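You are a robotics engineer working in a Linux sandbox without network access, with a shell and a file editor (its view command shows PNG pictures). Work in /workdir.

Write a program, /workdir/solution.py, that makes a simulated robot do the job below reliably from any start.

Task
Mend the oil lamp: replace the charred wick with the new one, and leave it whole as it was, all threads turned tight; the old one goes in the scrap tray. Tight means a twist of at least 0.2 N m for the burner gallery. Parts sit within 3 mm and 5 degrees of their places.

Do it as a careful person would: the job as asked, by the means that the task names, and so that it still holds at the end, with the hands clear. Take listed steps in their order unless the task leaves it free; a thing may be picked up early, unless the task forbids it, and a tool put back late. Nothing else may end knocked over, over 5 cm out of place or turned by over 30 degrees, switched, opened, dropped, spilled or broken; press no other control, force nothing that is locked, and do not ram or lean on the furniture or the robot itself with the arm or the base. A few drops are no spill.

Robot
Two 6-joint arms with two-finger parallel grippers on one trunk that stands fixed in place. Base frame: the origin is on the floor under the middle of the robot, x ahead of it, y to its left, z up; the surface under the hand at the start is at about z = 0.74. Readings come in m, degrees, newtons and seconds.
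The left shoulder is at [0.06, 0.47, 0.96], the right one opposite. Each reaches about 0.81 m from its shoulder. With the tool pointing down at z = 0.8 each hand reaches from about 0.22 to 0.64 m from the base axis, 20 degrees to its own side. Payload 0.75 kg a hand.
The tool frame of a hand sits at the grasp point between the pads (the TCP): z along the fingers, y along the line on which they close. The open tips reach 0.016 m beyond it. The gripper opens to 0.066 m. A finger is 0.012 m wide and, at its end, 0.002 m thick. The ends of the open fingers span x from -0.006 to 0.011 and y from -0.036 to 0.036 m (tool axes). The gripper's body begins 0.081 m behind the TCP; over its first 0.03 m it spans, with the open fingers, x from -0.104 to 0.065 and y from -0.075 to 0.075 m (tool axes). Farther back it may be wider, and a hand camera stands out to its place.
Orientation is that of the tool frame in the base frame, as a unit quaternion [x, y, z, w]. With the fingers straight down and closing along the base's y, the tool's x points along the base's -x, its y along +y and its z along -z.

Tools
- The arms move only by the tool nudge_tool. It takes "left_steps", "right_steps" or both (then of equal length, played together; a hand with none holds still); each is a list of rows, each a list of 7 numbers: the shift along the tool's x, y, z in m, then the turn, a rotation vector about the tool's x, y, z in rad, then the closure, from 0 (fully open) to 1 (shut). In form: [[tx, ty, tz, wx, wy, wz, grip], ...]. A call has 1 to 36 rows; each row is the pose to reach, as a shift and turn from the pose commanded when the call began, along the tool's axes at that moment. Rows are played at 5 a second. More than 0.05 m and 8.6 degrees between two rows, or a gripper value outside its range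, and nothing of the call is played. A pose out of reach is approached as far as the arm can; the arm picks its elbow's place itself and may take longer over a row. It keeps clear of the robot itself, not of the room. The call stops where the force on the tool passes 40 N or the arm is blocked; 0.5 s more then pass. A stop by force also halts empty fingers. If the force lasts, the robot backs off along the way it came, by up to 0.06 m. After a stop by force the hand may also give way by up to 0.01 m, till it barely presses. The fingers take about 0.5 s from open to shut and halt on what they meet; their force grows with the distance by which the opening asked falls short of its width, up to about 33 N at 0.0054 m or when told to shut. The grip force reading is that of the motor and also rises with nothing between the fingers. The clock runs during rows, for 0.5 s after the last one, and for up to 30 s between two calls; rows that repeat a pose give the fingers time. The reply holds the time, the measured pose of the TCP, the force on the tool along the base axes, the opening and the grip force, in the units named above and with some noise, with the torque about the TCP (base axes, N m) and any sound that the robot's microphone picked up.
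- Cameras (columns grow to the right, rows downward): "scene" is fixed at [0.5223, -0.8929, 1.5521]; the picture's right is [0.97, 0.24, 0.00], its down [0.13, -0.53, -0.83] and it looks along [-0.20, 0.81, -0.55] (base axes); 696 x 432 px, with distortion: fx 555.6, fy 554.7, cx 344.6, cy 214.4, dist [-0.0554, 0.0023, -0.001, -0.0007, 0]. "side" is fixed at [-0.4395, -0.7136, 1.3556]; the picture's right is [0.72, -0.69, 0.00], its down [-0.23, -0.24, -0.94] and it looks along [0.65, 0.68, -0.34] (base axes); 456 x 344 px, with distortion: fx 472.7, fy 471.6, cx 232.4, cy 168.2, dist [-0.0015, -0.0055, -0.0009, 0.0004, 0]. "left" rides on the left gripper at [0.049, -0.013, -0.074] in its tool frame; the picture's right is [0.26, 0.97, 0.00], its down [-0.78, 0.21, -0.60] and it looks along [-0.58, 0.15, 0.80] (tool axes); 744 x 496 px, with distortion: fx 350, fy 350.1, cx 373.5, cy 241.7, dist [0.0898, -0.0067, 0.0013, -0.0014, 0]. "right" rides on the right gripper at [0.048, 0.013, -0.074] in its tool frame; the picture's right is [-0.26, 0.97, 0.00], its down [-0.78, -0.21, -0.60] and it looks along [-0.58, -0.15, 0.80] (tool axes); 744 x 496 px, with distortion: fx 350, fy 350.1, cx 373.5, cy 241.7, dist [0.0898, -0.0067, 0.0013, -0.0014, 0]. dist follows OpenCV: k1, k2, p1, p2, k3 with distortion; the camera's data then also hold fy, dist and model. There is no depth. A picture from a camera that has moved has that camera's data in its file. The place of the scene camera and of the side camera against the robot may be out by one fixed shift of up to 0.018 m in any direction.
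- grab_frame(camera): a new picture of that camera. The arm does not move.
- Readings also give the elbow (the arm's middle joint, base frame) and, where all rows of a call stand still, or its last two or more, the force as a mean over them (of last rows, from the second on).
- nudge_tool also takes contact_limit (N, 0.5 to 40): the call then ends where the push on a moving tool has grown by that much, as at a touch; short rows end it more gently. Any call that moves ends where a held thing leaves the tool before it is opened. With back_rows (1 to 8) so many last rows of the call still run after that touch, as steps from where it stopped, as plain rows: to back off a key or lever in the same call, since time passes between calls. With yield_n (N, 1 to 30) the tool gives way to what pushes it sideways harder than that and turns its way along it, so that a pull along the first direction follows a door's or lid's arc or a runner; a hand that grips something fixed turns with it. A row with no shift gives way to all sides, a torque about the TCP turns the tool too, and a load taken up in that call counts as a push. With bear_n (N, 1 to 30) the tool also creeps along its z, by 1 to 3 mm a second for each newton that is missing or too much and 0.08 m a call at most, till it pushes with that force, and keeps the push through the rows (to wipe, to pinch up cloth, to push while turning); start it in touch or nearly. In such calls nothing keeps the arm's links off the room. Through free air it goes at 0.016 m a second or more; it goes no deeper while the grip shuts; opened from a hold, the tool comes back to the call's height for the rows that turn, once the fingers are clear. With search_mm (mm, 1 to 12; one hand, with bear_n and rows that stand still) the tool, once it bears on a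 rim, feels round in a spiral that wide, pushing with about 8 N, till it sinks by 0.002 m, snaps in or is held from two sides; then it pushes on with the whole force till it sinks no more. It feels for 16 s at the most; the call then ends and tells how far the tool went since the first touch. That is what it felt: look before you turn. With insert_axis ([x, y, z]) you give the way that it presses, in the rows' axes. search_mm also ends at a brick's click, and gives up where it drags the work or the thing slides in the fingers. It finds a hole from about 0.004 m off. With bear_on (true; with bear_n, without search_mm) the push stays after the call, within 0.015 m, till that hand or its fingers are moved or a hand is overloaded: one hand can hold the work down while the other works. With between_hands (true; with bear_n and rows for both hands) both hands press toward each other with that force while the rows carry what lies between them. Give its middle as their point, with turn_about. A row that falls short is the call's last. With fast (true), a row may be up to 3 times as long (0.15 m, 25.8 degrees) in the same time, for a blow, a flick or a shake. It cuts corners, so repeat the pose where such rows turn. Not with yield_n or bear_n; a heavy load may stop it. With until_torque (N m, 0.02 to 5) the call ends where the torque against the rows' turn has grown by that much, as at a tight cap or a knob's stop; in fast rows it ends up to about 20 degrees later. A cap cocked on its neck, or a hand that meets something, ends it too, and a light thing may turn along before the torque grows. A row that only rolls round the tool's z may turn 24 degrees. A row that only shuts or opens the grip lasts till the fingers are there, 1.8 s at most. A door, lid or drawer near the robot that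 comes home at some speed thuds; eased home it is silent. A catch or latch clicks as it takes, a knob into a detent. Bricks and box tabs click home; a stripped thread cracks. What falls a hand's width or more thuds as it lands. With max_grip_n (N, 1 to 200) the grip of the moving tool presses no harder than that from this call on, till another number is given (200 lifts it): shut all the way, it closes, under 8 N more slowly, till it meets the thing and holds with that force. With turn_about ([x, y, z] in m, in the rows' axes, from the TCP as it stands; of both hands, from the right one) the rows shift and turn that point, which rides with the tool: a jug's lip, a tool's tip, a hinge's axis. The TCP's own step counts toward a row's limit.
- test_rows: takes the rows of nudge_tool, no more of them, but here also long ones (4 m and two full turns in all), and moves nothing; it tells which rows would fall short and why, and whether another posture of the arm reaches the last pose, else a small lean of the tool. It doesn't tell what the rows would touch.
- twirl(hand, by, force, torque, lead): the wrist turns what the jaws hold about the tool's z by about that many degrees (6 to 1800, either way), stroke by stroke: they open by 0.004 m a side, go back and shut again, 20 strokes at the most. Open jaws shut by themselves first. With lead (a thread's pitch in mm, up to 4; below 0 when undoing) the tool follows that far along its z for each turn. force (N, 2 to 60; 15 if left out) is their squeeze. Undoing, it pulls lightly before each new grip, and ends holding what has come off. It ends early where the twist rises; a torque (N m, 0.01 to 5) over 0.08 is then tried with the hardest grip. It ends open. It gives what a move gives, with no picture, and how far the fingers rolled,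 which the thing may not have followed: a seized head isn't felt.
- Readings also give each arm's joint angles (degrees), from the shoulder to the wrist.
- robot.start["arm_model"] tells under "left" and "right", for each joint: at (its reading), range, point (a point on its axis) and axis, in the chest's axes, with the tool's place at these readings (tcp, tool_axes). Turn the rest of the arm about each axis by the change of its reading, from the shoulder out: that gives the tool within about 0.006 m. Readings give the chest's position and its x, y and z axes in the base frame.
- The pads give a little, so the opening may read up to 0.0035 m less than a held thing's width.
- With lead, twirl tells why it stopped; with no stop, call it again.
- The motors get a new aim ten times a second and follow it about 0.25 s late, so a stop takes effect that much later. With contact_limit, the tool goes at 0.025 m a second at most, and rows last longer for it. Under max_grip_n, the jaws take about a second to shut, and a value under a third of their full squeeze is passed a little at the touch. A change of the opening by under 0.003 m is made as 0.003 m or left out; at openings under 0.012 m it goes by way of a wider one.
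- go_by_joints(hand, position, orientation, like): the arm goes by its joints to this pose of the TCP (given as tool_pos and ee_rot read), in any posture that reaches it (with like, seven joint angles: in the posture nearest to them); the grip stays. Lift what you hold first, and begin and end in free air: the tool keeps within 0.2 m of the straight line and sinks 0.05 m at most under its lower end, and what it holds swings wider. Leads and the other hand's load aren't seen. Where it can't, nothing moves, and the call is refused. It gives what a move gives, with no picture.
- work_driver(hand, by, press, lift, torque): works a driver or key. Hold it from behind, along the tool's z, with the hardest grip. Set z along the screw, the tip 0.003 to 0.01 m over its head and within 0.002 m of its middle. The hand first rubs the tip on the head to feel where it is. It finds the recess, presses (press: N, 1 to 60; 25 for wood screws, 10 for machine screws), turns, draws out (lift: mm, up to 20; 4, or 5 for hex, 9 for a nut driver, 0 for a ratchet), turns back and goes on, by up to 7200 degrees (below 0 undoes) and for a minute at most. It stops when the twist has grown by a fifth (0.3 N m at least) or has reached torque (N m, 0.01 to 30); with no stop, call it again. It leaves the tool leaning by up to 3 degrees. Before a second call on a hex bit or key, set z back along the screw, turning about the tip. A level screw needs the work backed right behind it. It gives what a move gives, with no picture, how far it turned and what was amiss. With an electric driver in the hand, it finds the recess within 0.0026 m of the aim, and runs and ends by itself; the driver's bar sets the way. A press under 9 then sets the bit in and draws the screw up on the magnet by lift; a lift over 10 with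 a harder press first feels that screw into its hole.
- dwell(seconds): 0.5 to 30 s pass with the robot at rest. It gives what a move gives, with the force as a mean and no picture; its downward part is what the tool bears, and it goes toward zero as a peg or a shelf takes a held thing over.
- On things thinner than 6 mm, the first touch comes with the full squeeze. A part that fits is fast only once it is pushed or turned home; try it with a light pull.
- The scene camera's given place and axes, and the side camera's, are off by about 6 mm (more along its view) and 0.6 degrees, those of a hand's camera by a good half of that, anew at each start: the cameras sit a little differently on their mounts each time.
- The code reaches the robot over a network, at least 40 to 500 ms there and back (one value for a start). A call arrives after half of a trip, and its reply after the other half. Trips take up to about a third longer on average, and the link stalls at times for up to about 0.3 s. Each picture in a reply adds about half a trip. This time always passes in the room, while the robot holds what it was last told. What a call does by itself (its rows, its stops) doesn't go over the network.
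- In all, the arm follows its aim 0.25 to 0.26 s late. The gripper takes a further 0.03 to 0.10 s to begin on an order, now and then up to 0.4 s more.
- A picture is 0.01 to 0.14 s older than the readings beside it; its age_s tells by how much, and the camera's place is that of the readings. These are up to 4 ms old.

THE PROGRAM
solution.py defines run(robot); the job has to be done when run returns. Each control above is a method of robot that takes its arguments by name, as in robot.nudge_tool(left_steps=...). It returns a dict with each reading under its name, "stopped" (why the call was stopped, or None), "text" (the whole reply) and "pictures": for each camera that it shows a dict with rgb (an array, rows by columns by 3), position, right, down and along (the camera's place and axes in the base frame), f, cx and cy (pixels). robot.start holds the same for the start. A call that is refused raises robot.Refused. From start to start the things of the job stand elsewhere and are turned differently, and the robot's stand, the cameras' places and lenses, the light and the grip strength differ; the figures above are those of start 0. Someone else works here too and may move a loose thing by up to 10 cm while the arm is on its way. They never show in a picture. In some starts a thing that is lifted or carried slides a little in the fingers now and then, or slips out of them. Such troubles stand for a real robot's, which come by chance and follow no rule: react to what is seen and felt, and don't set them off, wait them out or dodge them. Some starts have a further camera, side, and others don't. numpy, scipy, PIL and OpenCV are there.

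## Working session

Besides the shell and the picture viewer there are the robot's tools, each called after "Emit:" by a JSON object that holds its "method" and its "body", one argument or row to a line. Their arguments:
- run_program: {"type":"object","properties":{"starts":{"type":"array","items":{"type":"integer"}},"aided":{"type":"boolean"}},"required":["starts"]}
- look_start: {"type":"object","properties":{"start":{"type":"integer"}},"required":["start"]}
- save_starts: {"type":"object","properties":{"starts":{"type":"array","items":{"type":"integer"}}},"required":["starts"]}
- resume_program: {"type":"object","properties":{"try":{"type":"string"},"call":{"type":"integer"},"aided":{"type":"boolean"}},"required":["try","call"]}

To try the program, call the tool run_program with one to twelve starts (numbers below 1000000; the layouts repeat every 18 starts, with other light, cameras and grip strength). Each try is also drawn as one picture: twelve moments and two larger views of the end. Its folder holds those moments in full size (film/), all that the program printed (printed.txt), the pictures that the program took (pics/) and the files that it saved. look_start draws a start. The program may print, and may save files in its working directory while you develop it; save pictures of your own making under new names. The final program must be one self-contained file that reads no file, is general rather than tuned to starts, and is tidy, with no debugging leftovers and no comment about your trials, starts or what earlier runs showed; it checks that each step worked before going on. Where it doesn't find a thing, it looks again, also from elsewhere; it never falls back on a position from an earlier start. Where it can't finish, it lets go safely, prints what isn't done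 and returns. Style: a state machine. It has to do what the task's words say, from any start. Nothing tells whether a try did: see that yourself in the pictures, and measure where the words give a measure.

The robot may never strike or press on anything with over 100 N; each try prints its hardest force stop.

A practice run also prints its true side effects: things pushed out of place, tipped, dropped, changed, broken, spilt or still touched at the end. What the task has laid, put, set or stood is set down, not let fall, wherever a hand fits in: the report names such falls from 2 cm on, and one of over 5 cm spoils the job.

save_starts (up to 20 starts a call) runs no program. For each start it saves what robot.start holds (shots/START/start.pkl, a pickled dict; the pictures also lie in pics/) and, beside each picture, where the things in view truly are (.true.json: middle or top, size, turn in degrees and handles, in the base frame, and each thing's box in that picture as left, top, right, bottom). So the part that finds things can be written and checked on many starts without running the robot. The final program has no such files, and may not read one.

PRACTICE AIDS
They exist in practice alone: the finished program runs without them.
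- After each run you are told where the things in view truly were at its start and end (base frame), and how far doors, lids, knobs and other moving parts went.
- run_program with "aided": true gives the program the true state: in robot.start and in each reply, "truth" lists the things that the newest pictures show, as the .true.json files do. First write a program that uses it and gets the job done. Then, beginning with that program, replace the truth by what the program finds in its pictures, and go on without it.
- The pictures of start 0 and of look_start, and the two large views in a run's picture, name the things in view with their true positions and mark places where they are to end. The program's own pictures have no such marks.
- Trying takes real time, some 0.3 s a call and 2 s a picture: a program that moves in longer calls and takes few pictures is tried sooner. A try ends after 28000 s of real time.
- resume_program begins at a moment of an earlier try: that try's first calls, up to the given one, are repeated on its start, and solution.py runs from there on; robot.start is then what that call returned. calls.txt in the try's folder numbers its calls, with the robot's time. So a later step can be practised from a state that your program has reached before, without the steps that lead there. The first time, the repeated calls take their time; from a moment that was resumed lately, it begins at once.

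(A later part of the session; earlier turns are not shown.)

```bash
cd /workdir && cat src/e_job.py
```

```text
# ---------------------------------------------------------------- the job

class State(Enum):
    SURVEY = auto()
    CHOOSE = auto()
    SEARCH = auto()
    PUSH = auto()
    GRASP = auto()
    UNSCREW = auto()
    LOOSEN = auto()
    LIFT = auto()
    SET_DOWN = auto()
    INSERT = auto()
    TIGHTEN = auto()
    RECOVER = auto()
    FINISH = auto()


class Job:
    """The state machine. Each state is the method of that name, which returns the next state."""
    MOST_STEPS, MOST_REPEATS = 200, 4       # states in all; times that the same trouble may come
    MOST_PUSHES = 6
    LEANS = np.outer([0, 10, 20, 28, 36, 45, 53, 62, 75, 90, 104, 115, 122, 135, 150], [1, -1]).ravel()[1:] * DEG
    ROLL_LIMIT = 140 * DEG
    ELBOW_ROOM = 150 * MM                   # round a part, within which another one may be in the hand's way
    HOVER = 25 * MM                         # the height to which a part is carried before it is set down
    TIGHT = 0.36                            # N m as read at the wrist

    def __init__(self, robot):
        self.robot = robot
        self.hands = [Hand(robot, "left"), Hand(robot, "right")]
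        self.bench = Bench(self.hands)
        self.hand, self.calibrated = self.hands[0], []
        self.part = self.origin = self.goal = None      # what is being moved, what it rested on, what it is to rest on
        self.due = None                                 # the part that this move is for
        self.lean, self.pushes = 0.0, 0
        self.threaded = self.tight = True
        self.troubles = Counter()

    def run(self):
        state = State.SURVEY
        for _ in range(self.MOST_STEPS):
            state = self.attempt(getattr(self, state.name.lower()))
            if state is State.FINISH:
                break
        self.finish()

    def attempt(self, step):
        """Carry out a step and give the next state; where it does not work, tell why."""
        try:
            return step()
        except (Trouble, self.robot.Refused) as trouble:
            print("%s: %s" % (step.__name__, trouble))
            self.troubles[self.part, str(trouble)] += 1
            return State.RECOVER if self.troubles[self.part, str(trouble)] < self.MOST_REPEATS else State.FINISH

    # ----- getting about

    def travel(self, goal):
        way = self.bench.route(self.hand, goal)
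        if way is None:
            raise Trouble("no clear way for the %s hand" % self.hand.name)
        self.hand.move(*way)

    def draw_up(self):
        """Go straight up until the hand, and what it holds, is clear of everything."""
        hand, bench = self.hand, self.bench
        poses = [hand.pose.raised(lift) for lift in np.arange(0.03, 0.2, 0.01)]
        poses = [pose for pose in poses if hand.reaches(pose, 15 * DEG)] or [hand.pose]
        hand.move(next((pose for pose in poses if bench.clearance([pose], hand.gap, bench.load(hand)) > 15 * MM),
                       poses[-1]), speed=0.04, learn=False)

    def aside(self, hand, forward=0.24, inward=0.05, heading=0.0):
        """A pose above everything on the bench, given from the hand's shoulder."""
        side = -np.sign(hand.chain.shoulder[1])
        return Pose(hand.chain.shoulder * [1, 1, 0] + [forward, side * inward, MAT_Z + 0.32], tool_down(side * heading))

    def view(self, aim, turn, back, height, lean=0.0):
        """Go to face a place from that far back, or farther if need be; tells whether there is such a pose."""
        hand = self.hand
        heading = hand.azimuth(aim) + turn
        for extra in lattice(np.arange(0, 0.3, 0.05), [0, 0.06]):
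            place = aim * [1, 1, 0] - (back + extra[0]) * ahead(heading - turn / 2) + UP * (MAT_Z + height + extra[1])
            pose = Pose(place, tool_down(heading, lean))
            if self.bench.clearance([pose], hand.gap, self.bench.load(hand)) > 25 * MM and hand.reaches(pose):
                way = self.bench.route(hand, pose)
                if way:
                    hand.move(*way)
                    return True
        return False

    def withdraw(self):
        self.travel(self.aside(self.hand))

    def use(self, hand):
        """Make this the working hand: the other one goes aside, and this one learns its errors."""
        if hand is not self.hand:
            self.withdraw()
            self.hand = hand
        if hand not in self.calibrated:
            self.calibrate()
            self.calibrated.append(hand)

    def calibrate(self):
        """Look at the lamp from several sides, fitting all pictures so far after each one."""
        hand, bench = self.hand, self.bench
        pictures, prior = self.find_board()
        for turn, back, height, lean in ((-25, 0.15, 0.22, 0), (25, 0.14, 0.14, 12), (-50, 0.1, 0.2, 0), (0, 0.1, 0.3, 0)):
            if self.view(bench.lamp.pose.p, turn * DEG, back, height, lean * DEG):
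                picture = hand.snapshot()
                if not self.calibrated:
                    bench.centre_mat(pictures + [picture])
                if bench.calibrate(hand, pictures + [picture], True, prior):
                    pictures.append(picture)
        if len(pictures) < 3:
            raise Trouble("the %s camera does not make out the lamp" % hand.name)

    def find_board(self):
        """Look from one side after another until the mat and the lamp are made out.

        Gives that picture in a list, and what the filter held before it."""
        hand, bench = self.hand, self.bench
        for forward, inward, heading in ((0.24, 0.17, 60), (0.22, 0.3, 35), (0.2, 0.1, 35), (0.22, 0.36, 75), (0.2, 0.25, 5)):
            hand.move(self.aside(hand, forward, inward, heading * DEG))
            picture = hand.snapshot()
            if not self.calibrated:
                mat = find_mat([picture])
                lamp = mat and find_lamp(picture, mat)
                if not lamp:
                    continue
                bench.adopt(np.r_[mat.p[:2], 0, lamp.p[:2], bench.state[5:]])
            prior = bench.state, bench.cov
            if bench.calibrate(hand, [picture], rough=True):
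                return [picture], prior
        raise Trouble("the lamp is not found")

    def find(self, thing):
        """Look for a thing where it last was, then all over the board, from one side after another."""
        bench = self.bench
        aims = list(bench.mat.pose.apply(lattice([0.04, -0.11], [-0.07, -0.21, 0.07, 0.21, -0.35, 0.35], [0])))
        if thing.offset:
            aims = [thing.pose.p] + sorted(aims, key=lambda aim: apart(aim, thing.pose.p))
        last, height = (thing.on, thing.offset), 0.29 if thing is bench.chimney else 0.21
        for turn in np.array([0, 40, -40]) * DEG:
            for aim in aims:
                if self.view(aim, turn, 0.3 * height, height) and bench.spot(thing, bench.look(self.hand)):
                    if thing.pose.upright or self.confirm(thing, turn, height):
                        return
                    thing.on, thing.offset = last
        raise Trouble("the %s is not found" % thing.name)

    def confirm(self, part, turn, height):
        """Whether a part that was seen aslant from this side is seen so from another one, too."""
        for side in np.array([35, -35]) * DEG:
            if self.view(part.middle, turn + side, 0.25 * height, height):
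                if self.bench.measure(part, self.bench.look(self.hand), (3, 3, 2), 2, needed=Bench.FAIR_FIT):
                    return True
        return False

    # ----- planning

    def end_of(self, part):
        """What the part is to rest on in the end, and where its foot then is."""
        if part is self.bench.old_wick:
            return self.bench.tray, self.bench.tray.pose.p + UP * TRAY_FLOOR
        return self.bench.lamp, self.bench.lamp.pose.p + UP * part.seat

    def missing(self):
        """The parts that are not yet as they should be, in the order in which they go to their ends."""
        bench = self.bench
        return [part for part in bench.parts if part.on is not self.end_of(part)[0]
                or part.on is bench.lamp and not bench.seated(part) or part is bench.gallery and not self.tight]

    def way_to_carry(self, part, pose, to_end, strained=False):
        """The hand and the lean of its fingers that take the part from this pose, and to its end if asked; or None."""
        bench = self.bench
        most = part.lamp_lean if to_end or bench.at_lamp(pose.p) and pose.upright else pose.tilt + 45 * DEG
        ways = [(hand, lean) for lean in self.LEANS if pose.tilt - 50 * DEG < abs(lean) < most + DEG for hand in self.hands]
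        for hand, lean in sorted(ways, key=lambda way: abs(way[1]) + 25 * DEG * (way[0] is not self.hand)):
            if bench.to_take(hand, part, pose, lean, strained) and (
                    not to_end or bench.to_put(hand, part, part.held(lean), self.end_of(part)[1], strained)):
                return hand, lean
        return None

    def way_to_push(self, part):
        """The hand, its pose and its stroke that push the part to where it can be taken."""
        steps = [length * ahead(heading) for length in (0.05, 0.075, 0.1) for heading in np.arange(0, 360, 20) * DEG]
        if part.on is self.bench.mat and self.pushes <= self.MOST_PUSHES:
            for hand in sorted(self.hands, key=lambda hand: hand is not self.hand):
                for step in steps:
                    start = self.bench.to_push(hand, part, step)
                    if start and self.way_to_carry(part, part.pose.shifted(0.8 * step), False, strained=True):
                        return hand, start, step
        raise Trouble("neither hand can take the " + part.name)

    def free_place(self):
        """A place on the mat for the held part: out of the way, and if possible one from which it can be taken on."""
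        hand, bench, part = self.hand, self.bench, self.part
        places = bench.mat.pose.apply(lattice(*(np.arange(-half + 0.035, half - 0.035, 0.015) for half in MAT_HALF), [0]))
        lying = abs(part.landing(part.offset)) > part.steady
        reach = np.hypot(part.shape.radius, part.shape.height / 2) if lying else part.shape.radius
        if part is bench.old_wick:
            cost = np.max([apart(places, either.chain.shoulder) for either in self.hands], 0)
        else:
            wanted = [-0.03, 0.125 if part is bench.chimney and not lying else 0.2, 0]
            cost = apart(places, bench.lamp.pose.p + np.array(wanted) * [1, np.sign(hand.chain.shoulder[1]), 1])
        for other in bench.known([part]):
            distance, tall = apart(places, other.pose.p), max(other.bulk[:, 1].max(), part.shape.height) > 60 * MM
            cost += 2 * np.maximum((120 if tall or other is bench.tray else 80) * MM - distance, 0)
            cost[distance < other.bulk[0, 0] + reach + 15 * MM] = np.inf
        if part is not self.due:
            cost[apart(places, self.due.middle) < self.ELBOW_ROOM + 15 * MM] = np.inf
        places = [places[i] for i in np.argsort(cost) if cost[i] < np.inf]
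        for place in places[:200]:
            tool = bench.to_put(hand, part, part.offset, place)
            way = tool and self.way_to_carry(part, tool @ part.offset if lying else Pose(place), not lying)
            if way and abs(part.landing(part.held(way[1]))) < part.steady and bench.route(hand, tool.raised(self.HOVER)):
                return place
        for place in places:
            tool = bench.to_put(hand, part, part.offset, place, strained=True)
            if tool and bench.route(hand, tool.raised(self.HOVER)):
                return place
        raise Trouble("no place to put down the " + part.name)

    # ----- handling

    def holds(self):
        return self.hand.closure == 1 and self.hand.gap > 12 * MM

    def carries(self):
        return self.holds() and self.part.on is self.hand and not self.bench.seated(self.part)

    def check_hold(self):
        """Make sure that the part is still in the fingers, and see how it sits there."""
        if not self.holds():
            raise Trouble("the %s has left the fingers" % self.part.name)
        picture = self.bench.look(self.hand)
        if not self.bench.measure_held(self.part, picture):
            print("the %s is hard to make out in the fingers" % self.part.name)
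        return picture

    def take_hold(self):
        """Shut the fingers on the part, which they centre and square up between them."""
        hand, part = self.hand, self.part
        pose = part.pose
        hand.shut()
        widths = [part.width] if pose.upright else 2 * part.shape.profile[1:-1, 0]
        if not self.holds() or not min(widths) - 4 * MM < hand.gap < max(widths) + 3.5 * MM:
            raise Trouble("the %s is not in the fingers" % part.name)
        held = hand.pose.inv() @ (Pose(pose.p) if pose.upright else pose)
        part.on, part.offset = hand, Pose(held.p * [1, 0, 1], rot([0, np.arctan2(held.R[0, 2], held.R[2, 2]), 0]))

    def above(self, tool):
        """The tool's pose raised till the fingertips are clear of the part and of what it sits among."""
        among = self.bench.stack() if self.part.on is self.bench.lamp else [self.part]
        return tool.raised(max(part.top for part in among) + 30 * MM - tool.p[2])

    def release(self, on, pose):
        """Let go of the part, which is to have this pose, draw back and see that it has; gives the next state."""
        hand, part = self.hand, self.part
        hand.relax()
        hand.open(max(hand.gap + 14 * MM, part.opening(hand.pose.inv() @ pose) - 4 * MM))
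        part.put(on, pose)
        hand.move(self.above(hand.pose), speed=0.05)
        hand.open()
        seen = self.bench.measure(part, self.bench.look(hand), (1.5, 1.5, 1.5 if on is self.bench.lamp else 0.3))
        return State.CHOOSE if seen else State.SEARCH

    def let_go(self):
        """Open the fingers and get them clear. What they carry is first lowered onto whatever is below it."""
        hand, bench, part = self.hand, self.bench, self.part
        if self.carries():
            hand.lower(hand.pose.raised(TABLE_Z - part.pose.p[2]), 5 * MM)
        if part.on is hand:
            below = bench.lamp.pose.raised(part.seat) if bench.at_lamp(part.pose.p) else Pose(np.r_[part.pose.p[:2], MAT_Z])
            part.on, part.offset = None, below
        hand.relax()
        hand.open(max(hand.gap, part.width + 14 * MM))
        self.draw_up()
        hand.open()

    def regrip(self, roll, height):
        """Take the gallery, whose foot is at that height in the lamp, anew with the wrist at this roll."""
        hand, bench, part = self.hand, self.bench, self.part
        hand.relax()
        hand.open()
        part.on, part.offset = bench.lamp, Pose(UP * height)
        hand.twist(roll - hand.roll)
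        bench.doubt_lamp(1.5 * MM)
        bench.look(hand)
        hand.settle(part.pose.facing(hand.pose.heading) @ part.held(0).inv(), within=0.7 * MM)
        self.take_hold()

    def press(self, force=7.0):
        """Bear down on the held part, so that the lamp does not turn with it."""
        self.hand.follow([self.hand.pose], push=force)

    def comes_up(self):
        """Whether the held part follows a short pull; if not, it is let down again."""
        hand = self.hand
        hand.relax()
        start = hand.pose
        for pull in (4 * MM, 7 * MM):
            hand.move(start.raised(pull), speed=0.02, learn=False)
            if hand.wrench[2] < -6.5:
                break
            if hand.pose.p[2] - start.p[2] > 2.5 * MM:
                return True
        hand.move(start, speed=0.02, learn=False)
        self.bench.doubt_lamp(2 * MM)
        return False

    # ----- the states

    def survey(self):
        self.hands[1].move(self.aside(self.hands[1]))
        self.use(self.hands[0])
        picture = self.bench.look(self.hand)
        for thing in (self.bench.tray, self.bench.new_wick):
            if not self.bench.spot(thing, picture) or not thing.pose.upright:
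                self.find(thing)
        return State.CHOOSE

    def choose(self):
        """Decide from where the parts are which one to move next, where to, and with which hand.

        What has fallen over is stood up first; what sits in the lamp above the next part due is put aside,
        and so are its neighbours if they leave the hand no room."""
        bench, missing = self.bench, self.missing()
        if not missing:
            return State.FINISH
        fallen = [part for part in missing if part.on is bench.mat and not part.pose.upright]
        in_the_way = bench.in_the_way(missing[0])
        self.part = self.due = due = (fallen or in_the_way or missing[:1])[-1]
        ends = [False] if fallen or in_the_way else [True, False]
        moves = [(due, to_end, strained) for strained in (False, True) for to_end in ends]
        for other in sorted(missing, key=lambda other: apart(other.middle, due.middle) - other.shape.height / 2):
            if other is not due and other.on is bench.mat and apart(other.middle, due.middle) < self.ELBOW_ROOM:
                moves += [(other, False, False), (other, False, True)]
        for part, to_end, strained in moves:
            way = self.way_to_carry(part, part.pose, to_end, strained)
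            if way:
                self.use(way[0])
                self.part, self.goal, self.lean = part, self.end_of(part)[0] if to_end else bench.mat, way[1]
                return State.GRASP
        return State.PUSH

    def search(self):
        """Look for the part. Until it is found it rests on nothing, and the hand keeps clear of its last place."""
        self.part.on, self.part.offset = None, self.part.pose
        self.find(self.part)
        return State.CHOOSE

    def push(self):
        """Push a part that no hand can take along the mat, to where one can."""
        self.pushes += 1
        hand, start, step = self.way_to_push(self.part)
        self.use(hand)
        self.travel(self.above(start))
        self.bench.look(hand)
        hand.shut()
        hand.settle(self.above(start), within=0.8 * MM)
        if not hand.lower(start, 15 * MM):
            hand.move(start.shifted(step), speed=0.025, learn=False)
        self.draw_up()
        hand.open()
        return State.SEARCH

    def grasp(self):
        hand, bench, part = self.hand, self.bench, self.part
        for approach in range(3):
            grasp = bench.to_take(hand, part, part.pose, self.lean) or bench.to_take(hand, part, part.pose, self.lean, True)
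            if grasp is None:
                return State.CHOOSE
            if approach and hand.faces(grasp):
                break
            self.travel(self.above(grasp))
            before, picture = part.pose, bench.look(hand)
            if not bench.check(part, picture):
                raise Trouble("the %s is not where it was" % part.name)
            if apart(before.p, part.pose.p) > 10 * MM or before.R[:, 2] @ part.pose.R[:, 2] < np.cos(10 * DEG):
                return State.CHOOSE
        hand.open(part.opening(part.held(self.lean)))
        hand.move(self.above(grasp), speed=0.05)
        hand.settle(self.above(grasp), within=0.8 * MM)
        if hand.lower(grasp.raised(1 * MM), 15 * MM):
            raise Trouble("the fingers met something beside the " + part.name)
        hand.settle(grasp, within=0.8 * MM, tries=2)
        self.origin, seated = part.on, bench.seated(part)
        self.take_hold()
        if part is bench.gallery and seated:
            return State.TIGHTEN if self.goal is bench.lamp else State.UNSCREW if self.threaded else State.LIFT
        return State.LOOSEN if part is bench.tube and seated and bench.old_wick.on is bench.lamp else State.LIFT

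    def unscrew(self):
        hand, part = self.hand, self.part
        needed, turned = 2 * np.pi * THREAD_LENGTH / PITCH + 110 * DEG, 0.0
        self.tight = False
        for _ in range(8):
            self.press()
            if turned == 0:
                for step in (5 * DEG, 10 * DEG, 10 * DEG):
                    hand.twist(step)
                    turned += step
            stroke = min(self.ROLL_LIMIT - hand.roll, max(needed - turned, self.ROLL_LIMIT))
            hand.twist(stroke)
            turned += stroke
            if turned > needed - 10 * DEG and self.comes_up():
                self.threaded = False
                part.put(hand, self.bench.lamp.pose.raised(part.seat + THREAD_LENGTH + 4 * MM).facing(hand.pose.heading))
                return State.LIFT
            self.regrip(-self.ROLL_LIMIT, part.seat + min(turned / (2 * np.pi) * PITCH, THREAD_LENGTH))
        raise Trouble("the gallery does not come off its thread")

    def loosen(self):
        """Draw the tube up a little. If the wick clings in it, circle so that the centre tube pushes it off."""
        hand, bench = self.hand, self.bench
        hand.relax()
        start = hand.pose
        for radius in np.array([2.5, 3, 3.5, 3.5, 4, 4]) * MM:
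            hand.move(start.raised(18 * MM), speed=0.03)
            if not bench.wick_in_tube(self.check_hold(), 26 * MM):
                return State.LIFT
            low = start.raised(8 * MM)
            hand.move(low, *(low.shifted(radius * ahead(angle)) for angle in np.arange(9) * np.pi / 4), low,
                      speed=0.02, learn=False)
            bench.doubt_lamp(1 * MM)
        hand.lower(start.raised(-3 * MM), 3 * MM)
        raise Trouble("the wick clings in its tube")

    def lift(self):
        hand, bench, part = self.hand, self.bench, self.part
        from_lamp = self.origin is bench.lamp
        top = hand.pose.raised(bench.rise(part, part.pose.p) if from_lamp else 15 * MM)
        if from_lamp and not self.comes_up():
            hand.open(hand.gap + 14 * MM)
            raise Trouble("the %s sticks in the lamp" % part.name)
        hand.move(top, speed=0.05)
        bench.doubt_lamp(1 * MM)
        if part is bench.gallery and from_lamp:
            hand.twist(-hand.roll)
        picture = self.check_hold()
        if part is bench.tube and from_lamp and bench.old_wick.on is bench.lamp and bench.wick_in_tube(picture, 12 * MM):
            print("the wick has come along with its tube, which goes back")
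            self.goal = bench.lamp
        return State.INSERT if self.goal is bench.lamp else State.SET_DOWN

    def set_down(self):
        hand, bench, part = self.hand, self.bench, self.part
        place = self.free_place() if self.goal is bench.mat else self.end_of(part)[1]
        for approach in range(3):
            pose = bench.to_put(hand, part, part.offset, place) or bench.to_put(hand, part, part.offset, place, True)
            if pose is None:
                self.goal = bench.mat
                return State.SET_DOWN
            if approach and hand.faces(pose):
                break
            self.travel(pose.raised(self.HOVER))
            picture = self.check_hold()
            if self.goal is bench.tray and not bench.tray_surrounds(place, picture):
                self.find(bench.tray)
                return State.SET_DOWN
        hand.move(pose.raised(5 * MM), speed=0.05)
        if not hand.lower(pose.raised(-9 * MM), 2.5 * MM):
            raise Trouble("nothing bears the " + part.name)
        lying = abs(part.landing(part.offset)) > part.steady
        return self.release(self.goal, part.pose if lying else Pose(np.r_[part.pose.p[:2], place[2]]).facing(pose.heading))

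    def insert(self):
        """Lower the part onto the lamp. Where it catches, lift it a little, look, and try again close by."""
        hand, bench, part = self.hand, self.bench, self.part
        guide = {bench.tube: bench.stack()[:1], bench.gallery: [bench.tube]}.get(part, [bench.lamp])[0]
        seat, rest = self.end_of(part)[1], part.seat + THREAD_LENGTH * (part is bench.gallery)
        pose = bench.to_put(hand, part, part.offset, seat) or bench.to_put(hand, part, part.offset, seat, True)
        if pose is None or abs(part.lean(part.offset)) > part.lamp_lean + 5 * DEG:
            self.goal = bench.mat
            return State.SET_DOWN

        def holding_at(height, shift=0.0):
            centre = (guide if height > part.entry - 6 * MM else bench.lamp).pose.p
            return Pose(np.r_[centre[:2], MAT_Z + height] + shift).facing(pose.heading) @ part.offset.inv()

        self.travel(holding_at(part.seat + bench.rise(part, seat)))
        self.check_hold()
        if hand.lower(holding_at(part.entry + 4 * MM), 10 * MM):
            hand.move(hand.pose.raised(4 * MM), speed=0.03, learn=False)
        for attempt in range(12):
            self.check_hold()
            height = part.pose.p[2] - MAT_Z
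            shift = 0.5 * MM * np.sqrt(max(attempt - 1, 0)) * ahead(2.4 * attempt)
            hand.settle(holding_at(height, shift), part.offset.p, tries=6 if height > part.entry else 2)
            caught = (height > part.entry - 3 * MM and hand.lower(hand.pose.raised(part.entry - 4 * MM - height), 4.5 * MM)
                      or hand.lower(holding_at(rest + 3 * MM), 7 * MM) or hand.lower(holding_at(rest - 8 * MM), 3 * MM))
            bench.doubt_lamp(0.7 * MM)
            if caught:
                self.check_hold()
                if part.pose.p[2] - MAT_Z < rest + 2 * MM:
                    break
            hand.move(hand.pose.raised(4 * MM), speed=0.03, learn=False)
        else:
            raise Trouble("the %s does not go into its place" % part.name)
        if part is bench.gallery:
            return State.TIGHTEN
        return self.release(bench.lamp, bench.lamp.pose.raised(part.seat).facing(pose.heading))

    def tighten(self):
        """Screw the gallery home. The first stroke is short, as it may be off the wrist's axis until it is taken anew."""
        hand, bench, part = self.hand, self.bench, self.part
        self.threaded, turned = True, 0.0
        for stroke in [45 * DEG] + [2 * self.ROLL_LIMIT] * 7:
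            self.press(4.0)
            before = hand.roll
            ran = hand.twist(-min(stroke, self.ROLL_LIMIT + hand.roll), until_torque=0.15)
            turned += before - hand.roll
            if not ran:
                self.press()
                while hand.wrench[5] < self.TIGHT and hand.roll > -self.ROLL_LIMIT - 25 * DEG:
                    hand.twist(-2 * DEG)
                if hand.wrench[5] >= self.TIGHT:
                    self.tight = True
                    break
            self.regrip(self.ROLL_LIMIT, part.seat + max(THREAD_LENGTH - turned / (2 * np.pi) * PITCH, 0))
        else:
            raise Trouble("the gallery does not get tight")
        hand.relax()
        hand.open()
        hand.twist(-hand.roll)
        bench.doubt_lamp(1.5 * MM)
        return self.release(bench.lamp, bench.lamp.pose.raised(part.seat).facing(hand.pose.heading))

    def recover(self):
        """Get the hand clear. A part that it still carries is put down; any other is looked for."""
        if self.part is None:
            return State.SURVEY
        if self.carries():
            self.draw_up()
            self.goal = self.bench.mat
            return State.SET_DOWN
        self.let_go()
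        return State.SEARCH

    def finish(self):
        """Put down what is still held, take the hand away and tell what is not done."""
        bench = self.bench
        if self.carries():
            self.attempt(self.recover)
            self.attempt(self.set_down)
        if self.part and self.missing():
            self.attempt(self.let_go)
        if self.calibrated:
            self.attempt(self.withdraw)
        for part in self.missing() if bench.tray.offset else bench.parts[:2]:
            loose = part is bench.gallery and part.on is bench.lamp
            print("not done: the %s is not %s" % (part.name, "tight" if loose else "in its place"))


def run(robot):
    Job(robot).run()
```

```bash
cd /workdir && cat src/c_arm.py && cat dev/hook.py && cat dev/lg && cat dev/x6.py && cat /tmp/cfg.py
```

```text
# ---------------------------------------------------------------- arms

class Chain:
    """An arm's kinematics as its motors see it; angles in radians."""
    MASSES = np.array([0, 0, 0.7, 0.35, 0.3, 0.65])     # kg, lumped at the joints

    def __init__(self, start, name):
        model, chest = start["arm_model"][name], np.array(start["chest position"])
        self.used = [i for i, axis in enumerate(model["axis"]) if np.linalg.norm(axis) > 0.5]
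        self.rest = np.radians(model["at"])[self.used]
        self.limits = np.radians(model["range"])[self.used]
        self.axes = unit(np.array(model["axis"])[self.used])
        self.points = np.array(model["point"])[self.used] + chest
        self.tool = Pose(model["tcp"] + chest, Rotation.from_matrix(np.array(model["tool_axes"]).T).as_matrix())
        self.shoulder = self.points[1]

    def links(self, q):
        """The tool's pose, and the axis and the place of each joint."""
        link, axes, points = Pose(), [], []
        for axis, point, angle in zip(self.axes, self.points, q - self.rest):
            axes.append(link.R @ axis)
            points.append(link.apply(point))
            turn = rot(axis * angle)
            link = link @ Pose(point - turn @ point, turn)
        return link @ self.tool, np.array(axes), np.array(points)

    def forward(self, q):
        """The tool's pose and the Jacobian at the TCP."""
        tool, axes, points = self.links(q)
        return tool, np.c_[np.cross(axes, tool.p - points), axes].T

    def weight(self, q):
        """The torque that the arm's own weight puts on each joint."""
        _, axes, points = self.links(q)
        return np.array([np.cross(self.MASSES[j:] @ (points[j:] - points[j]), -9.81 * UP) @ axes[j] for j in range(6)])

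    def inverse(self, pose, q):
        """The joint angles next to q that give the pose, or None."""
        scale = np.repeat([1.0, 0.2], 3)
        for _ in range(30):
            tool, jacobian = self.forward(q)
            error, jacobian = pose.minus(tool) * scale, jacobian * scale[:, None]
            if np.linalg.norm(error) < 2e-6:
                return q
            step = jacobian.T @ np.linalg.solve(jacobian @ jacobian.T + 2e-6 * np.eye(6), error)
            q = np.clip(q + step * min(1, 0.3 / abs(step).max()), *self.limits.T)
        return None


class Hand:
    """One arm with its gripper and camera. Its poses are the true ones, not those that the motors read.

    The error of the reading (joint zeros, the place of the arm's base, the camera's mount) is learnt from
    the pictures, and the joints' friction from every free move."""
    ERROR_SPREAD = np.r_[np.array([0.7, 0.7, 0.7, 2.5, 3, 3.5]) * DEG, np.array([3, 3, 15]) * MM,
                         np.array([0.6, 0.6, 0.3]) * DEG, [0.4 * MM] * 3, [0.2 * DEG] * 3]
    ERROR_DRIFT = np.r_[[0.01 * DEG] * 6, [0.05 * MM] * 3, [0.005 * DEG] * 3, np.zeros(6)]
    LOCAL_SPREAD = np.repeat([0.3 * MM, 0.05 * DEG], 3)              # what that leaves unexplained at any one pose
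    STIFFNESS = np.array([45.0, 265.0, 227.0, 78.0, 37.0, 10.4])     # N m per rad
    FRICTION = np.array([0.1, 0.5, 0.3, 0.05, 0.16, 0.05]) * DEG     # lag of a joint behind its command
    LOAD_FRICTION = np.array([0, 0.09, 0.02, 0, 0, 0]) * DEG         # more of it for each N m of weight
    SAG = np.array([0, 0.17, 0.13, 0, 0.2, 0]) * DEG                 # for each N m of weight
    SHOWN_FRICTION = np.array([0.2, 0.8, 0.8, 0.1, 0.1, 0.04])       # N m
    OPENING = 66 * MM

    def __init__(self, robot, name):
        self.robot, self.name = robot, name
        self.chain = Chain(robot.start, name)
        self.q = self.chain.rest.copy()
        self.reply = robot.start
        self.closure = 0.0
        self.error, self.local = np.zeros(18), np.zeros(6)
        self.lag_middle, self.lag_half = np.zeros(6), self.FRICTION.copy()
        self.command = self.q_command = None
        self.resync()
        data = robot.start["pictures"][name]
        self.gain = white_balance(data["rgb"])
        self.stated_mount = self.chain.tool.inv() @ stated_pose(data)
        self.mount, self.mount_quality = fit_mount(Picture(data, self.gain), self.stated_mount, self.gap)

    # ----- where the hand truly is

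    def base(self, error):
        return Pose(error[6:9]).shifted(self.chain.shoulder) @ Pose(R=rot(error[9:12])) @ Pose(-self.chain.shoulder)

    def tool_at(self, q, error, local):
        return (self.base(error) @ self.chain.forward(q + error[:6])[0]).plus(local)

    def camera_jacobian(self, q):
        """How the camera's pose changes with the arm's 18 errors and the 6 local ones."""
        poses = [self.tool_at(q, e[:18], e[18:]) @ self.mount.plus(e[12:18])
                 for e in np.r_[self.error, self.local] + 1e-6 * np.eye(25, 24)]
        return np.stack([pose.minus(poses[-1]) for pose in poses[:-1]], 1) / 1e-6

    @property
    def pose(self):
        return self.tool_at(self.q, self.error, self.local)

    @property
    def gap(self):
        return self.reply[self.name + "_finger_gap"]

    @property
    def wrench(self):
        force = self.reply.get(self.name + "_mean force", self.reply[self.name + "_ft_force"])
        return np.r_[force, self.reply[self.name + "_ft_torque"]]

    @property
    def roll(self):
        """How far the wrist is turned from its middle, anticlockwise seen from above."""
        return self.q[5] * self.roll_sense

    @property
    def roll_sense(self):
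        return np.sign(self.chain.forward(self.q)[1][5, 5])

    def azimuth(self, place):
        return bearing(place - self.chain.shoulder)

    def faces(self, pose):
        """Whether the hand is turned nearly as in that pose."""
        return np.linalg.norm(pose.minus(self.pose)[3:]) < 35 * DEG

    def joints_for(self, pose, near=None):
        near = self.q if near is None else near
        q = self.chain.inverse(self.base(self.error).inv() @ pose.plus(-self.local), near + self.error[:6])
        return None if q is None else q - self.error[:6]

    def joints_along(self, poses, q, stride=40 * DEG):
        """The joint angles that lead on from q through the poses, or None if the arm cannot follow them."""
        way = [q]
        for pose in poses:
            way.append(self.joints_for(pose, way[-1]))
            if way[-1] is None or abs(way[-1] - way[-2]).max() > stride:
                return None
        return way

    def reaches(self, pose, bend=22 * DEG):
        """Whether the pose can be held with the elbow still bent by that much and no joint at its end."""
        q = self.joints_for(pose, self.chain.rest)
        return (q is not None and q[2] > bend and abs(q[3]) < 80 * DEG and q[4] > 15 * DEG
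                and np.all((q > self.chain.limits[:, 0] + 4 * DEG) & (q < self.chain.limits[:, 1] - 4 * DEG)))

    def passes(self, poses):
        """Whether the arm can go through the poses without its wrist whirling or flipping over."""
        way = self.joints_along(poses[1:], self.joints_for(poses[0], self.chain.rest), stride=20 * DEG)
        return way is not None and all(abs(q[3]) < 90 * DEG and q[4] > 10 * DEG for q in way)

    def read(self, reply):
        """Take the joint angles from a reply, sharpened by its finer reading of the TCP's place."""
        self.reply = reply
        q = np.radians(reply[self.name + "_joint angles"])[self.chain.used]
        tool, jacobian = self.chain.forward(q)
        J = jacobian[:3]
        self.q = q + J.T @ np.linalg.solve(J @ J.T + 0.01 * np.eye(3), reply[self.name + "_tool_pos"] - tool.p)

    def snapshot(self):
        data = self.robot.grab_frame(camera=self.name)["pictures"][self.name]
        q = self.chain.inverse(stated_pose(data) @ self.stated_mount.inv(), self.q)
        self.q = self.q if q is None else q
        picture = Picture(data, self.gain)
        if self.mount_quality < 0.8 and self.closure == 0:
            self.mount, self.mount_quality = max((self.mount, self.mount_quality),
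                                                 fit_mount(picture, self.stated_mount, self.gap), key=lambda f: f[1])
        picture.q = self.q
        picture.mask_fingers(self.mount.plus(self.error[12:18]), self.gap)
        self.place(picture)
        return picture

    def place(self, picture):
        picture.tool = self.tool_at(picture.q, self.error, self.local)
        picture.pose = picture.tool @ self.mount.plus(self.error[12:18])

    # ----- motion

    def play(self, commands, **options):
        """Send commanded joint angles, one set a row; tells whether all were played."""
        while commands:
            batch, commands = commands[:36], commands[36:]
            poses = [self.chain.forward(q)[0] for q in batch]
            steps = [self.command.inv() @ pose for pose in poses]
            rows = [[*map(float, step.p), *map(float, rotvec(step.R)), float(self.closure)] for step in steps]
            self.read(self.robot.nudge_tool(**{self.name + "_steps": rows}, **options))
            self.command, self.q_command = poses[-1], batch[-1]
            if self.reply["stopped"] or "out of reach" in self.reply["text"]:
                self.resync()
                return False
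        return True

    def resync(self):
        """At rest, and after a stop, the robot commands what bears the arm and the twist that it reads."""
        self.q_command = self.q - self.SAG * self.chain.weight(self.q)
        self.q_command[5] -= self.wrench[5] * self.roll_sense / self.STIFFNESS[5]
        self.command = self.chain.forward(self.q_command)[0]

    def friction(self, q):
        """The middle and the half width of the band by which each joint lags behind its command."""
        weight = self.chain.weight(q)
        return self.lag_middle - self.SAG * weight, self.lag_half + self.LOAD_FRICTION * abs(weight)

    def follow(self, poses, push=0.0, hold=3, learn=True):
        """Go through the poses, a row each, leading every joint by its friction; push is a force to bear down with."""
        targets = self.joints_along(poses, self.q)
        if targets is None:
            raise Trouble("a pose is out of the %s arm's reach" % self.name)
        moving = abs(np.array(targets) - self.q).max(0) > 0.02 * DEG
        middle, half = self.friction(self.q)
        side = np.clip((self.q_command - self.q - middle) / half, -1, 1) * moving
        commands, run = [self.q_command], np.zeros(6)
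        for before, q in zip(targets, targets[1:]):
            step = (q - before) * moving
            run = np.where(run * step < 0, step, run + step)
            side = np.clip(side + step / (0.04 * DEG), -1, 1)
            middle, half = self.friction(q)
            torque = -push * self.chain.forward(q)[1][2]
            lead = middle + half * np.clip(side + 4 * torque / self.SHOWN_FRICTION, -1, 1) + torque / self.STIFFNESS
            commands += self.between(commands[-1], q + lead)
        if not self.play(commands[1:] + commands[-1:] * hold):
            raise Trouble("the %s arm was stopped: %s" % (self.name, self.reply["stopped"] or "out of reach"))
        if learn and not push:
            miss = np.clip(targets[-1] - self.q, -0.8 * DEG, 0.8 * DEG) * (abs(run) > 0.1 * DEG)
            self.lag_middle = self.lag_middle + 0.2 * miss
            self.lag_half = np.clip(self.lag_half + 0.07 * miss * np.sign(run), 0.3 * self.FRICTION, 2 * self.FRICTION)

    def between(self, start, end):
        """The commands that lead from start to end without too long a row."""
        step = self.chain.forward(end)[0].minus(self.chain.forward(start)[0])
        count = int(max(np.linalg.norm(step[:3]) / 0.044, np.linalg.norm(step[3:]) / (8.2 * DEG))) + 1
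        return list(np.linspace(start, end, count + 1)[1:])

    def move(self, *goals, speed=0.12, **options):
        """Go straight from goal to goal, starting and ending each leg gently."""
        poses, start = [], self.pose
        for goal in goals:
            step = goal.minus(start)
            rows = max(np.linalg.norm(step[:3]) / (0.2 * speed), np.linalg.norm(step[3:]) / (7 * DEG))
            shares = np.linspace(0, 1, int(1.15 * rows) + 2)[1:]
            poses += [start.plus(step * (s - 0.08 * np.sin(2 * np.pi * s))) for s in shares]
            start = goal
        self.follow(poses, **options)

    def settle(self, goal, point=(0, 0, 0), within=0.4 * MM, tries=6):
        """Correct small misses until a point that rides with the tool is where it should be.

        What is right already is left alone, since every joint that moves comes to rest a little at random."""
        axes = rot(UP * self.azimuth(goal.p))
        for _ in range(tries):
            pose = self.pose
            place, turn = pose.apply(np.array(point)), goal.minus(pose)[3:]
            miss = (goal.apply(np.array(point)) - place) @ axes
            wrong = abs(miss) > [within, within, 1.5 * MM]
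            askew = np.linalg.norm(turn[:2]) > 0.6 * DEG
            if not wrong.any() and not askew:
                return
            wrong[[0, 2]] = wrong[0] or wrong[2]
            self.follow([pose.turned_about(place, turn * askew).shifted(axes @ (miss * wrong))])

    def lower(self, goal, stride):
        """Go down to the goal in short strides; tells whether something held the hand up."""
        start, learnt, usual = self.pose, (self.lag_middle, self.lag_half), 3 * MM
        step = goal.minus(start)
        for share in np.linspace(0, 1, int(abs(step[2]) / stride) + 2)[1:]:
            aim = start.plus(step * share)
            self.move(aim, speed=0.025, learn=stride > 5 * MM)
            lag = self.pose.p[2] - aim.p[2]
            if lag > usual + 7 * MM or self.wrench[2] > (4 if lag > usual + 3 * MM else 6.5):
                self.lag_middle, self.lag_half = learnt
                return True
            usual = np.clip(lag, 0, usual)
        return False

    def relax(self):
        """Stop pressing on whatever the hand touches."""
        self.follow([self.pose], hold=1, learn=False)

    def twist(self, angle, **options):
        """Turn the last joint alone, anticlockwise seen from above; tells whether it went all the way."""
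        end = self.q_command + np.eye(6)[5] * angle * self.roll_sense
        return self.play(list(np.linspace(self.q_command, end, int(abs(angle) / (8.2 * DEG)) + 2)[1:]), **options)

    def shut(self):
        self.closure = 1.0
        self.play([self.q_command] * 6)

    def open(self, gap=OPENING):
        self.closure = float(np.clip(1 - gap / self.OPENING, 0, 1))
        self.play([self.q_command] * 3)


# ---- dev only
import pickle as _pk, time as _tm, traceback as _tb
np.set_printoptions(precision=2, suppress=True, linewidth=200, floatmode='fixed')
RESUME=None; SNAPS=[]; SPY=None; JOB=None; TAG=['']
class Spy:
    def __init__(s,r):
        s.r=r; s.start=r.start; s.Refused=r.Refused; s.n=0; s.t=0; s.log=[]; s.truth={}; s.fresh=set(); s.old=[]
        if RESUME:
            import glob,json,os
            d='/workdir/runs/'+RESUME[0]; _,log,st=_pk.load(open(d+'/log.pkl','rb'))
            def pic(b): j=json.load(open(b+'.json')); j['rgb']=cv2.imread(b+'.png')[...,::-1].copy(); return j
            s.start=dict(st,pictures={k:pic(d+'/pics/000_'+k) for k in ('left','right','scene','side') if os.path.exists(d+'/pics/000_'+k+'.png')})
            fs=sorted((f for f in glob.glob(d+'/pics/*.png') if not os.path.basename(f).startswith('000')),key=lambda f:int(os.path.basename(f).split('_')[0]))
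            for k,kw,rep in log[:RESUME[1]]:
                s.old.append((k,kw,dict(rep,pictures={kw['camera']:pic(fs.pop(0)[:-4])}) if k=='grab_frame' else rep))
        s.note(s.start)
    def note(s,rep):
        if rep.get('pictures'): s.fresh=set()
        for t in rep.get('truth',[]): s.truth[t['name']]=t; s.fresh.add(t['name'])
        s.t=rep.get('time',s.t)
    def __getattr__(s,k):
        def f(**kw):
            if s.n<len(s.old):
                assert s.old[s.n][0]==k,(s.n,k); rep=s.old[s.n][2]
                for a in kw:
                    if a.endswith('steps') and (np.shape(kw[a])!=np.shape(s.old[s.n][1][a]) or abs(np.array(kw[a])-s.old[s.n][1][a]).max()>3e-4): P('REPLAY DIFFERS')
            else: rep=getattr(s.r,k)(**kw)
            s.n+=1; s.note(rep); s.log.append((k,kw,{a:b for a,b in rep.items() if a!='pictures'}))
            extra=[l for l in rep['text'].split('\n') if not l.startswith(('time','left','right','chest','taken'))]
            if extra or rep['stopped']: P('[%s]'%k,rep['stopped'],extra)
            return rep
        return f
LOG=open('log.txt','w')
def P(*a): print('%3d %5.0f'%(SPY.n,SPY.t),*a,file=LOG,flush=True)
def wrap(cls,name,after):
    f=getattr(cls,name)
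    def g(self,*a,**k):
        r=f(self,*a,**k); after(self,r,*a,**k); return r
    setattr(cls,name,g)
def state_wrap(name):
    f=getattr(Job,name)
    def g(self):
        TAG[0]=name+' '+(self.part.name if self.part and name!='choose' else ''); P('==',TAG[0],self.hand.name,'lean %.0f'%(self.lean/DEG),'->',self.goal and self.goal.name)
        try: return f(self)
        except Exception as e:
            P('!!',repr(e))
            if SPY.truth:
                SPY.grab_frame(camera='scene'); P('  WHERE',[(k,*(np.array(t['centre'])*1e3).round().astype(int).tolist(),t.get('tilt')) for k,t in SPY.truth.items() if k in SPY.fresh and 'centre' in t and k not in('leaflet','parts board')])
            raise
    g.__name__=name; setattr(Job,name,g)
for _s in State: state_wrap(_s.name.lower())
def _cal(b,ok,hand,pics,rough=False,prior=None):
    c,su,s=b.last; pic=pics[-1]; L=SPY.truth.get('oil lamp')
    P('   cal','ok ' if ok else 'BAD','mat %d/%d lamp %d/%d'%(*c[0],*c[1]),'sur %.0f'%su,'dlamp',s[3:5]*1e3,'local',s[-6:-3]*1e3,'lamp-mat',b.mat.pose.inv().apply(b.lamp.pose.p)[:2]*1e3,'n',len(pics),'err',hand.error[:6]/DEG if len(pics)>1 else '')
    SNAPS.append(dict(n=SPY.n,tag=TAG[0],hand=hand.name,gain=hand.gain,pose=(pic.pose.p,pic.pose.R),tool=(pic.tool.p,pic.tool.R),gap=pic.gap,ok=ok,
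      things={t.name:(t.pose.p,t.pose.R,t.on and t.on.name) for t in b.known()+[b.mat]},truth={k:SPY.truth[k] for k in SPY.fresh}))
wrap(Bench,'calibrate',_cal)
TN={'chimney':'lamp chimney','lamp':'oil lamp'}
def true_foot(name):
    t=SPY.truth.get(TN.get(name,name))
    return None if t is None or TN.get(name,name) not in SPY.fresh else np.r_[t['centre'][:2],t['foot_top_z'][0]]
QUIET=[0,0]
_loc=Bench.locate
def _locate(b,part,pic):
    QUIET[:]=1,0
    try: r=_loc(b,part,pic)
    finally: QUIET[0]=0
    t=SPY.truth.get(TN.get(part.name,part.name))
    P('   locate',part.name,'best q %.2f'%QUIET[1],r and ('mid %s tilt %.0f'%(r.apply(UP*part.shape.height/2)*1e3,r.tilt/DEG)),t and 'true %s %s'%(np.array(t['centre'])*1e3,t['tilt']))
    return r
Bench.locate=_locate
def _fit(b,r,part,pic,guess,slack,tilt):
    if QUIET[0]: QUIET[1]=max(QUIET[1],r[1]); return
    pose,q=r; tf=true_foot(part.name); L=SPY.truth.get('oil lamp'); extra=''
    if tf is not None and L: extra='err %s tilt %s'%((pose.p-b.lamp.pose.p-tf+np.r_[L['centre'][:2],MAT_Z])*1e3,SPY.truth[TN.get(part.name,part.name)]['tilt'])
    rel=pic.tool.inv()@pose
    P('   fit',part.name,'q %.2f'%q,'d',(pose.p-guess.p)*1e3,'axis',pose.R[:2,2]/DEG,'rel lamp',(pose.p-b.lamp.pose.p)*1e3,('in tool %s'%(rel.p*1e3)) if part.on in b.hands else '',extra)
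wrap(Bench,'fit',_fit)
def _follow(h,r,poses,push=0.0,**k):
    e=h.pose.minus(poses[-1]); P('      go z %.1f'%((h.pose.p[2]-MAT_Z)*1e3),'off',(e[:3]@rot(UP*h.azimuth(h.pose.p)))*1e3,'%.2f'%(np.linalg.norm(e[3:5])/DEG),'W',h.wrench,'gap %.1f'%(h.gap*1e3),'push' if push else '')
wrap(Hand,'follow',_follow)
wrap(Hand,'twist',lambda h,r,a,**k:P('      twist %.0f roll %.1f'%(a/DEG,h.roll/DEG),'z %.1f'%((h.pose.p[2]-MAT_Z)*1e3),'W',h.wrench,'gap %.1f'%(h.gap*1e3),k or '',r))
wrap(Hand,'shut',lambda h,r:P('      shut gap %.1f'%(h.gap*1e3),'grip',h.reply[h.name+'_finger_force'],'W',h.wrench))
wrap(Hand,'lower',lambda h,r,g,s:P('     lower ->',r))
wrap(Bench,'spot',lambda b,r,t,p:P('   spot',t.name,r,r and t.pose.p*1e3))
def _look(b,r,hand):
    if SPY.truth: P('       truth',[(k.split()[-1],*(np.array(SPY.truth[k]['centre'])*1e3).round().astype(int).tolist(),int(SPY.truth[k]['yaw'])) for k in ('oil lamp','burner gallery') if k in SPY.fresh])
wrap(Bench,'look',_look)
def run(robot):
    global SPY,JOB
    SPY=Spy(robot)
    try: JOB=Job(SPY); JOB.run()
    except Exception: P(_tb.format_exc()); raise
    finally: _pk.dump((SNAPS,SPY.log,{k:v for k,v in robot.start.items() if k!='pictures'}),open('log.pkl','wb')); print('calls',SPY.n,'time',SPY.t,'cpu %.0f'%_tm.process_time())

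def _wit(b,r,pic,h):
    tube=b.tube.pose; facing=bearing(tube.inv().apply(pic.pose.p))+np.linspace(-0.6,0.6,9)
    v=[np.median(sample(pic.rgb,pic.project(tube.apply(swept(s,facing))))) for s in ([17*MM,15*MM],[-15.3*MM,h])]
    t=SPY.truth.get('charred wick'); P('   wick_in_tube',r,'ratio %.2f'%(v[1]/v[0]),'true wick z',t and t['foot_top_z'])
wrap(Bench,'wick_in_tube',_wit)
#!/bin/bash
# lg RUN [from to] : compact log
f=$(ls -d /workdir/runs/$1* | head -1)/log.txt
grep -v truth $f | awk -v a=${2:-0} -v b=${3:-99999} '($1+0>=a && $1+0<=b) || $1 !~ /^[0-9]+$/' | sed 's/  */ /g; s/\[ /[/g' | cut -c1-${W:-170}

# ---- dev only: let the held part fall on the way, as a slip-out would
DROP=dict(rng=None,plan=None,carry=-1,at=None,seen=set())
DROP_P=globals().get('DROP_P') or {}
def _th(j,r):
    D=DROP; key=(j.part.name,j.origin is j.bench.lamp)
    if D['rng'] is None: D['rng']=np.random.default_rng(int(abs(SPY.start['left_tool_pos'][0]*1e4)+abs(SPY.start['right_tool_pos'][1]*1e5))+DROP_SEED); D['n']=0
    rng=D['rng']
    if key not in D['seen']:
        D['seen'].add(key); D['plan']=None
        if rng.random()<DROP_P.get(key,0.3) and D['n']<3: D['plan']=(rng.uniform(0.025,0.07 if key[1] else 0.13),rng.uniform(0.02,0.1) if rng.random()<0.4 else 0)
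    D['at']=j.hand.chain.forward(j.hand.q_command)[0].p
wrap(Job,'take_hold',_th)
_play=Hand.play
def _dropping(h,cmds,**k):
    D=DROP
    if D['plan'] and h.closure==1 and JOB.bench.load(h) and TAG[0].split()[0] in('lift','insert','set_down'):
        up,far=D['plan']; ps=[h.chain.forward(q)[0] for q in cmds]
        hit=[i for i,p in enumerate(ps) if (apart(p.p,D['at'])>far if far else p.p[2]-D['at'][2]>up or apart(p.p,D['at'])>0.02)]
        if hit:
            i=hit[0]; D['plan']=None; D['n']+=1; rng=D['rng']
            if i: _play(h,cmds[:i])
            free=JOB.bench.clearance([h.pose],h.gap,JOB.part)>0.002
            g=ps[i].turned_about(ps[i].p,ahead(rng.random()*6.28)*rng.uniform(0,7 if free else 2)*DEG); q=h.chain.inverse(g,cmds[i])
            if q is None: g,q=ps[i],cmds[i]
            s=h.command.inv()@g
            n=int(max(np.linalg.norm(s.p)/0.04,np.linalg.norm(rotvec(s.R))/0.13))+1
            row=lambda c,f=1:[*map(float,s.p*f),*map(float,rotvec(s.R)*f),float(c)]; c=max(0,1-(h.gap+0.005)/0.066)
            h.read(SPY.nudge_tool(**{h.name+'_steps':[row(1,(a+1)/n) for a in range(n)]+[row(c)]*3+[[*row(c)[:6],c]]}))
            h.command,h.q_command=g,q; lift=h.chain.inverse(g.raised(0.03),q); h.closure=c
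            if lift is not None: _play(h,[(q+lift)/2,lift])
            h.closure=1.0; _play(h,[h.q_command]*4); SPY.dwell(seconds=2); P('DROPPED',JOB.part.name,'foot at',(JOB.part.pose.p-JOB.bench.lamp.pose.p)*1e3)
            print('DROPPED',JOB.part.name,'call',SPY.n)
            h.reply=dict(h.reply,stopped='the held thing left the tool'); return False
    return _play(h,cmds,**k)
Hand.play=_dropping

DROP_SEED=23
DROP_P={('chimney',True):0.1,('chimney',False):0.25,('burner gallery',True):0.15,('burner gallery',False):0.15,('flame spreader',True):0.25,('wick tube',True):0.25,('charred wick',True):0.2,('new wick',False):0.2,('wick tube',False):0.2,('flame spreader',False):0.2}
```

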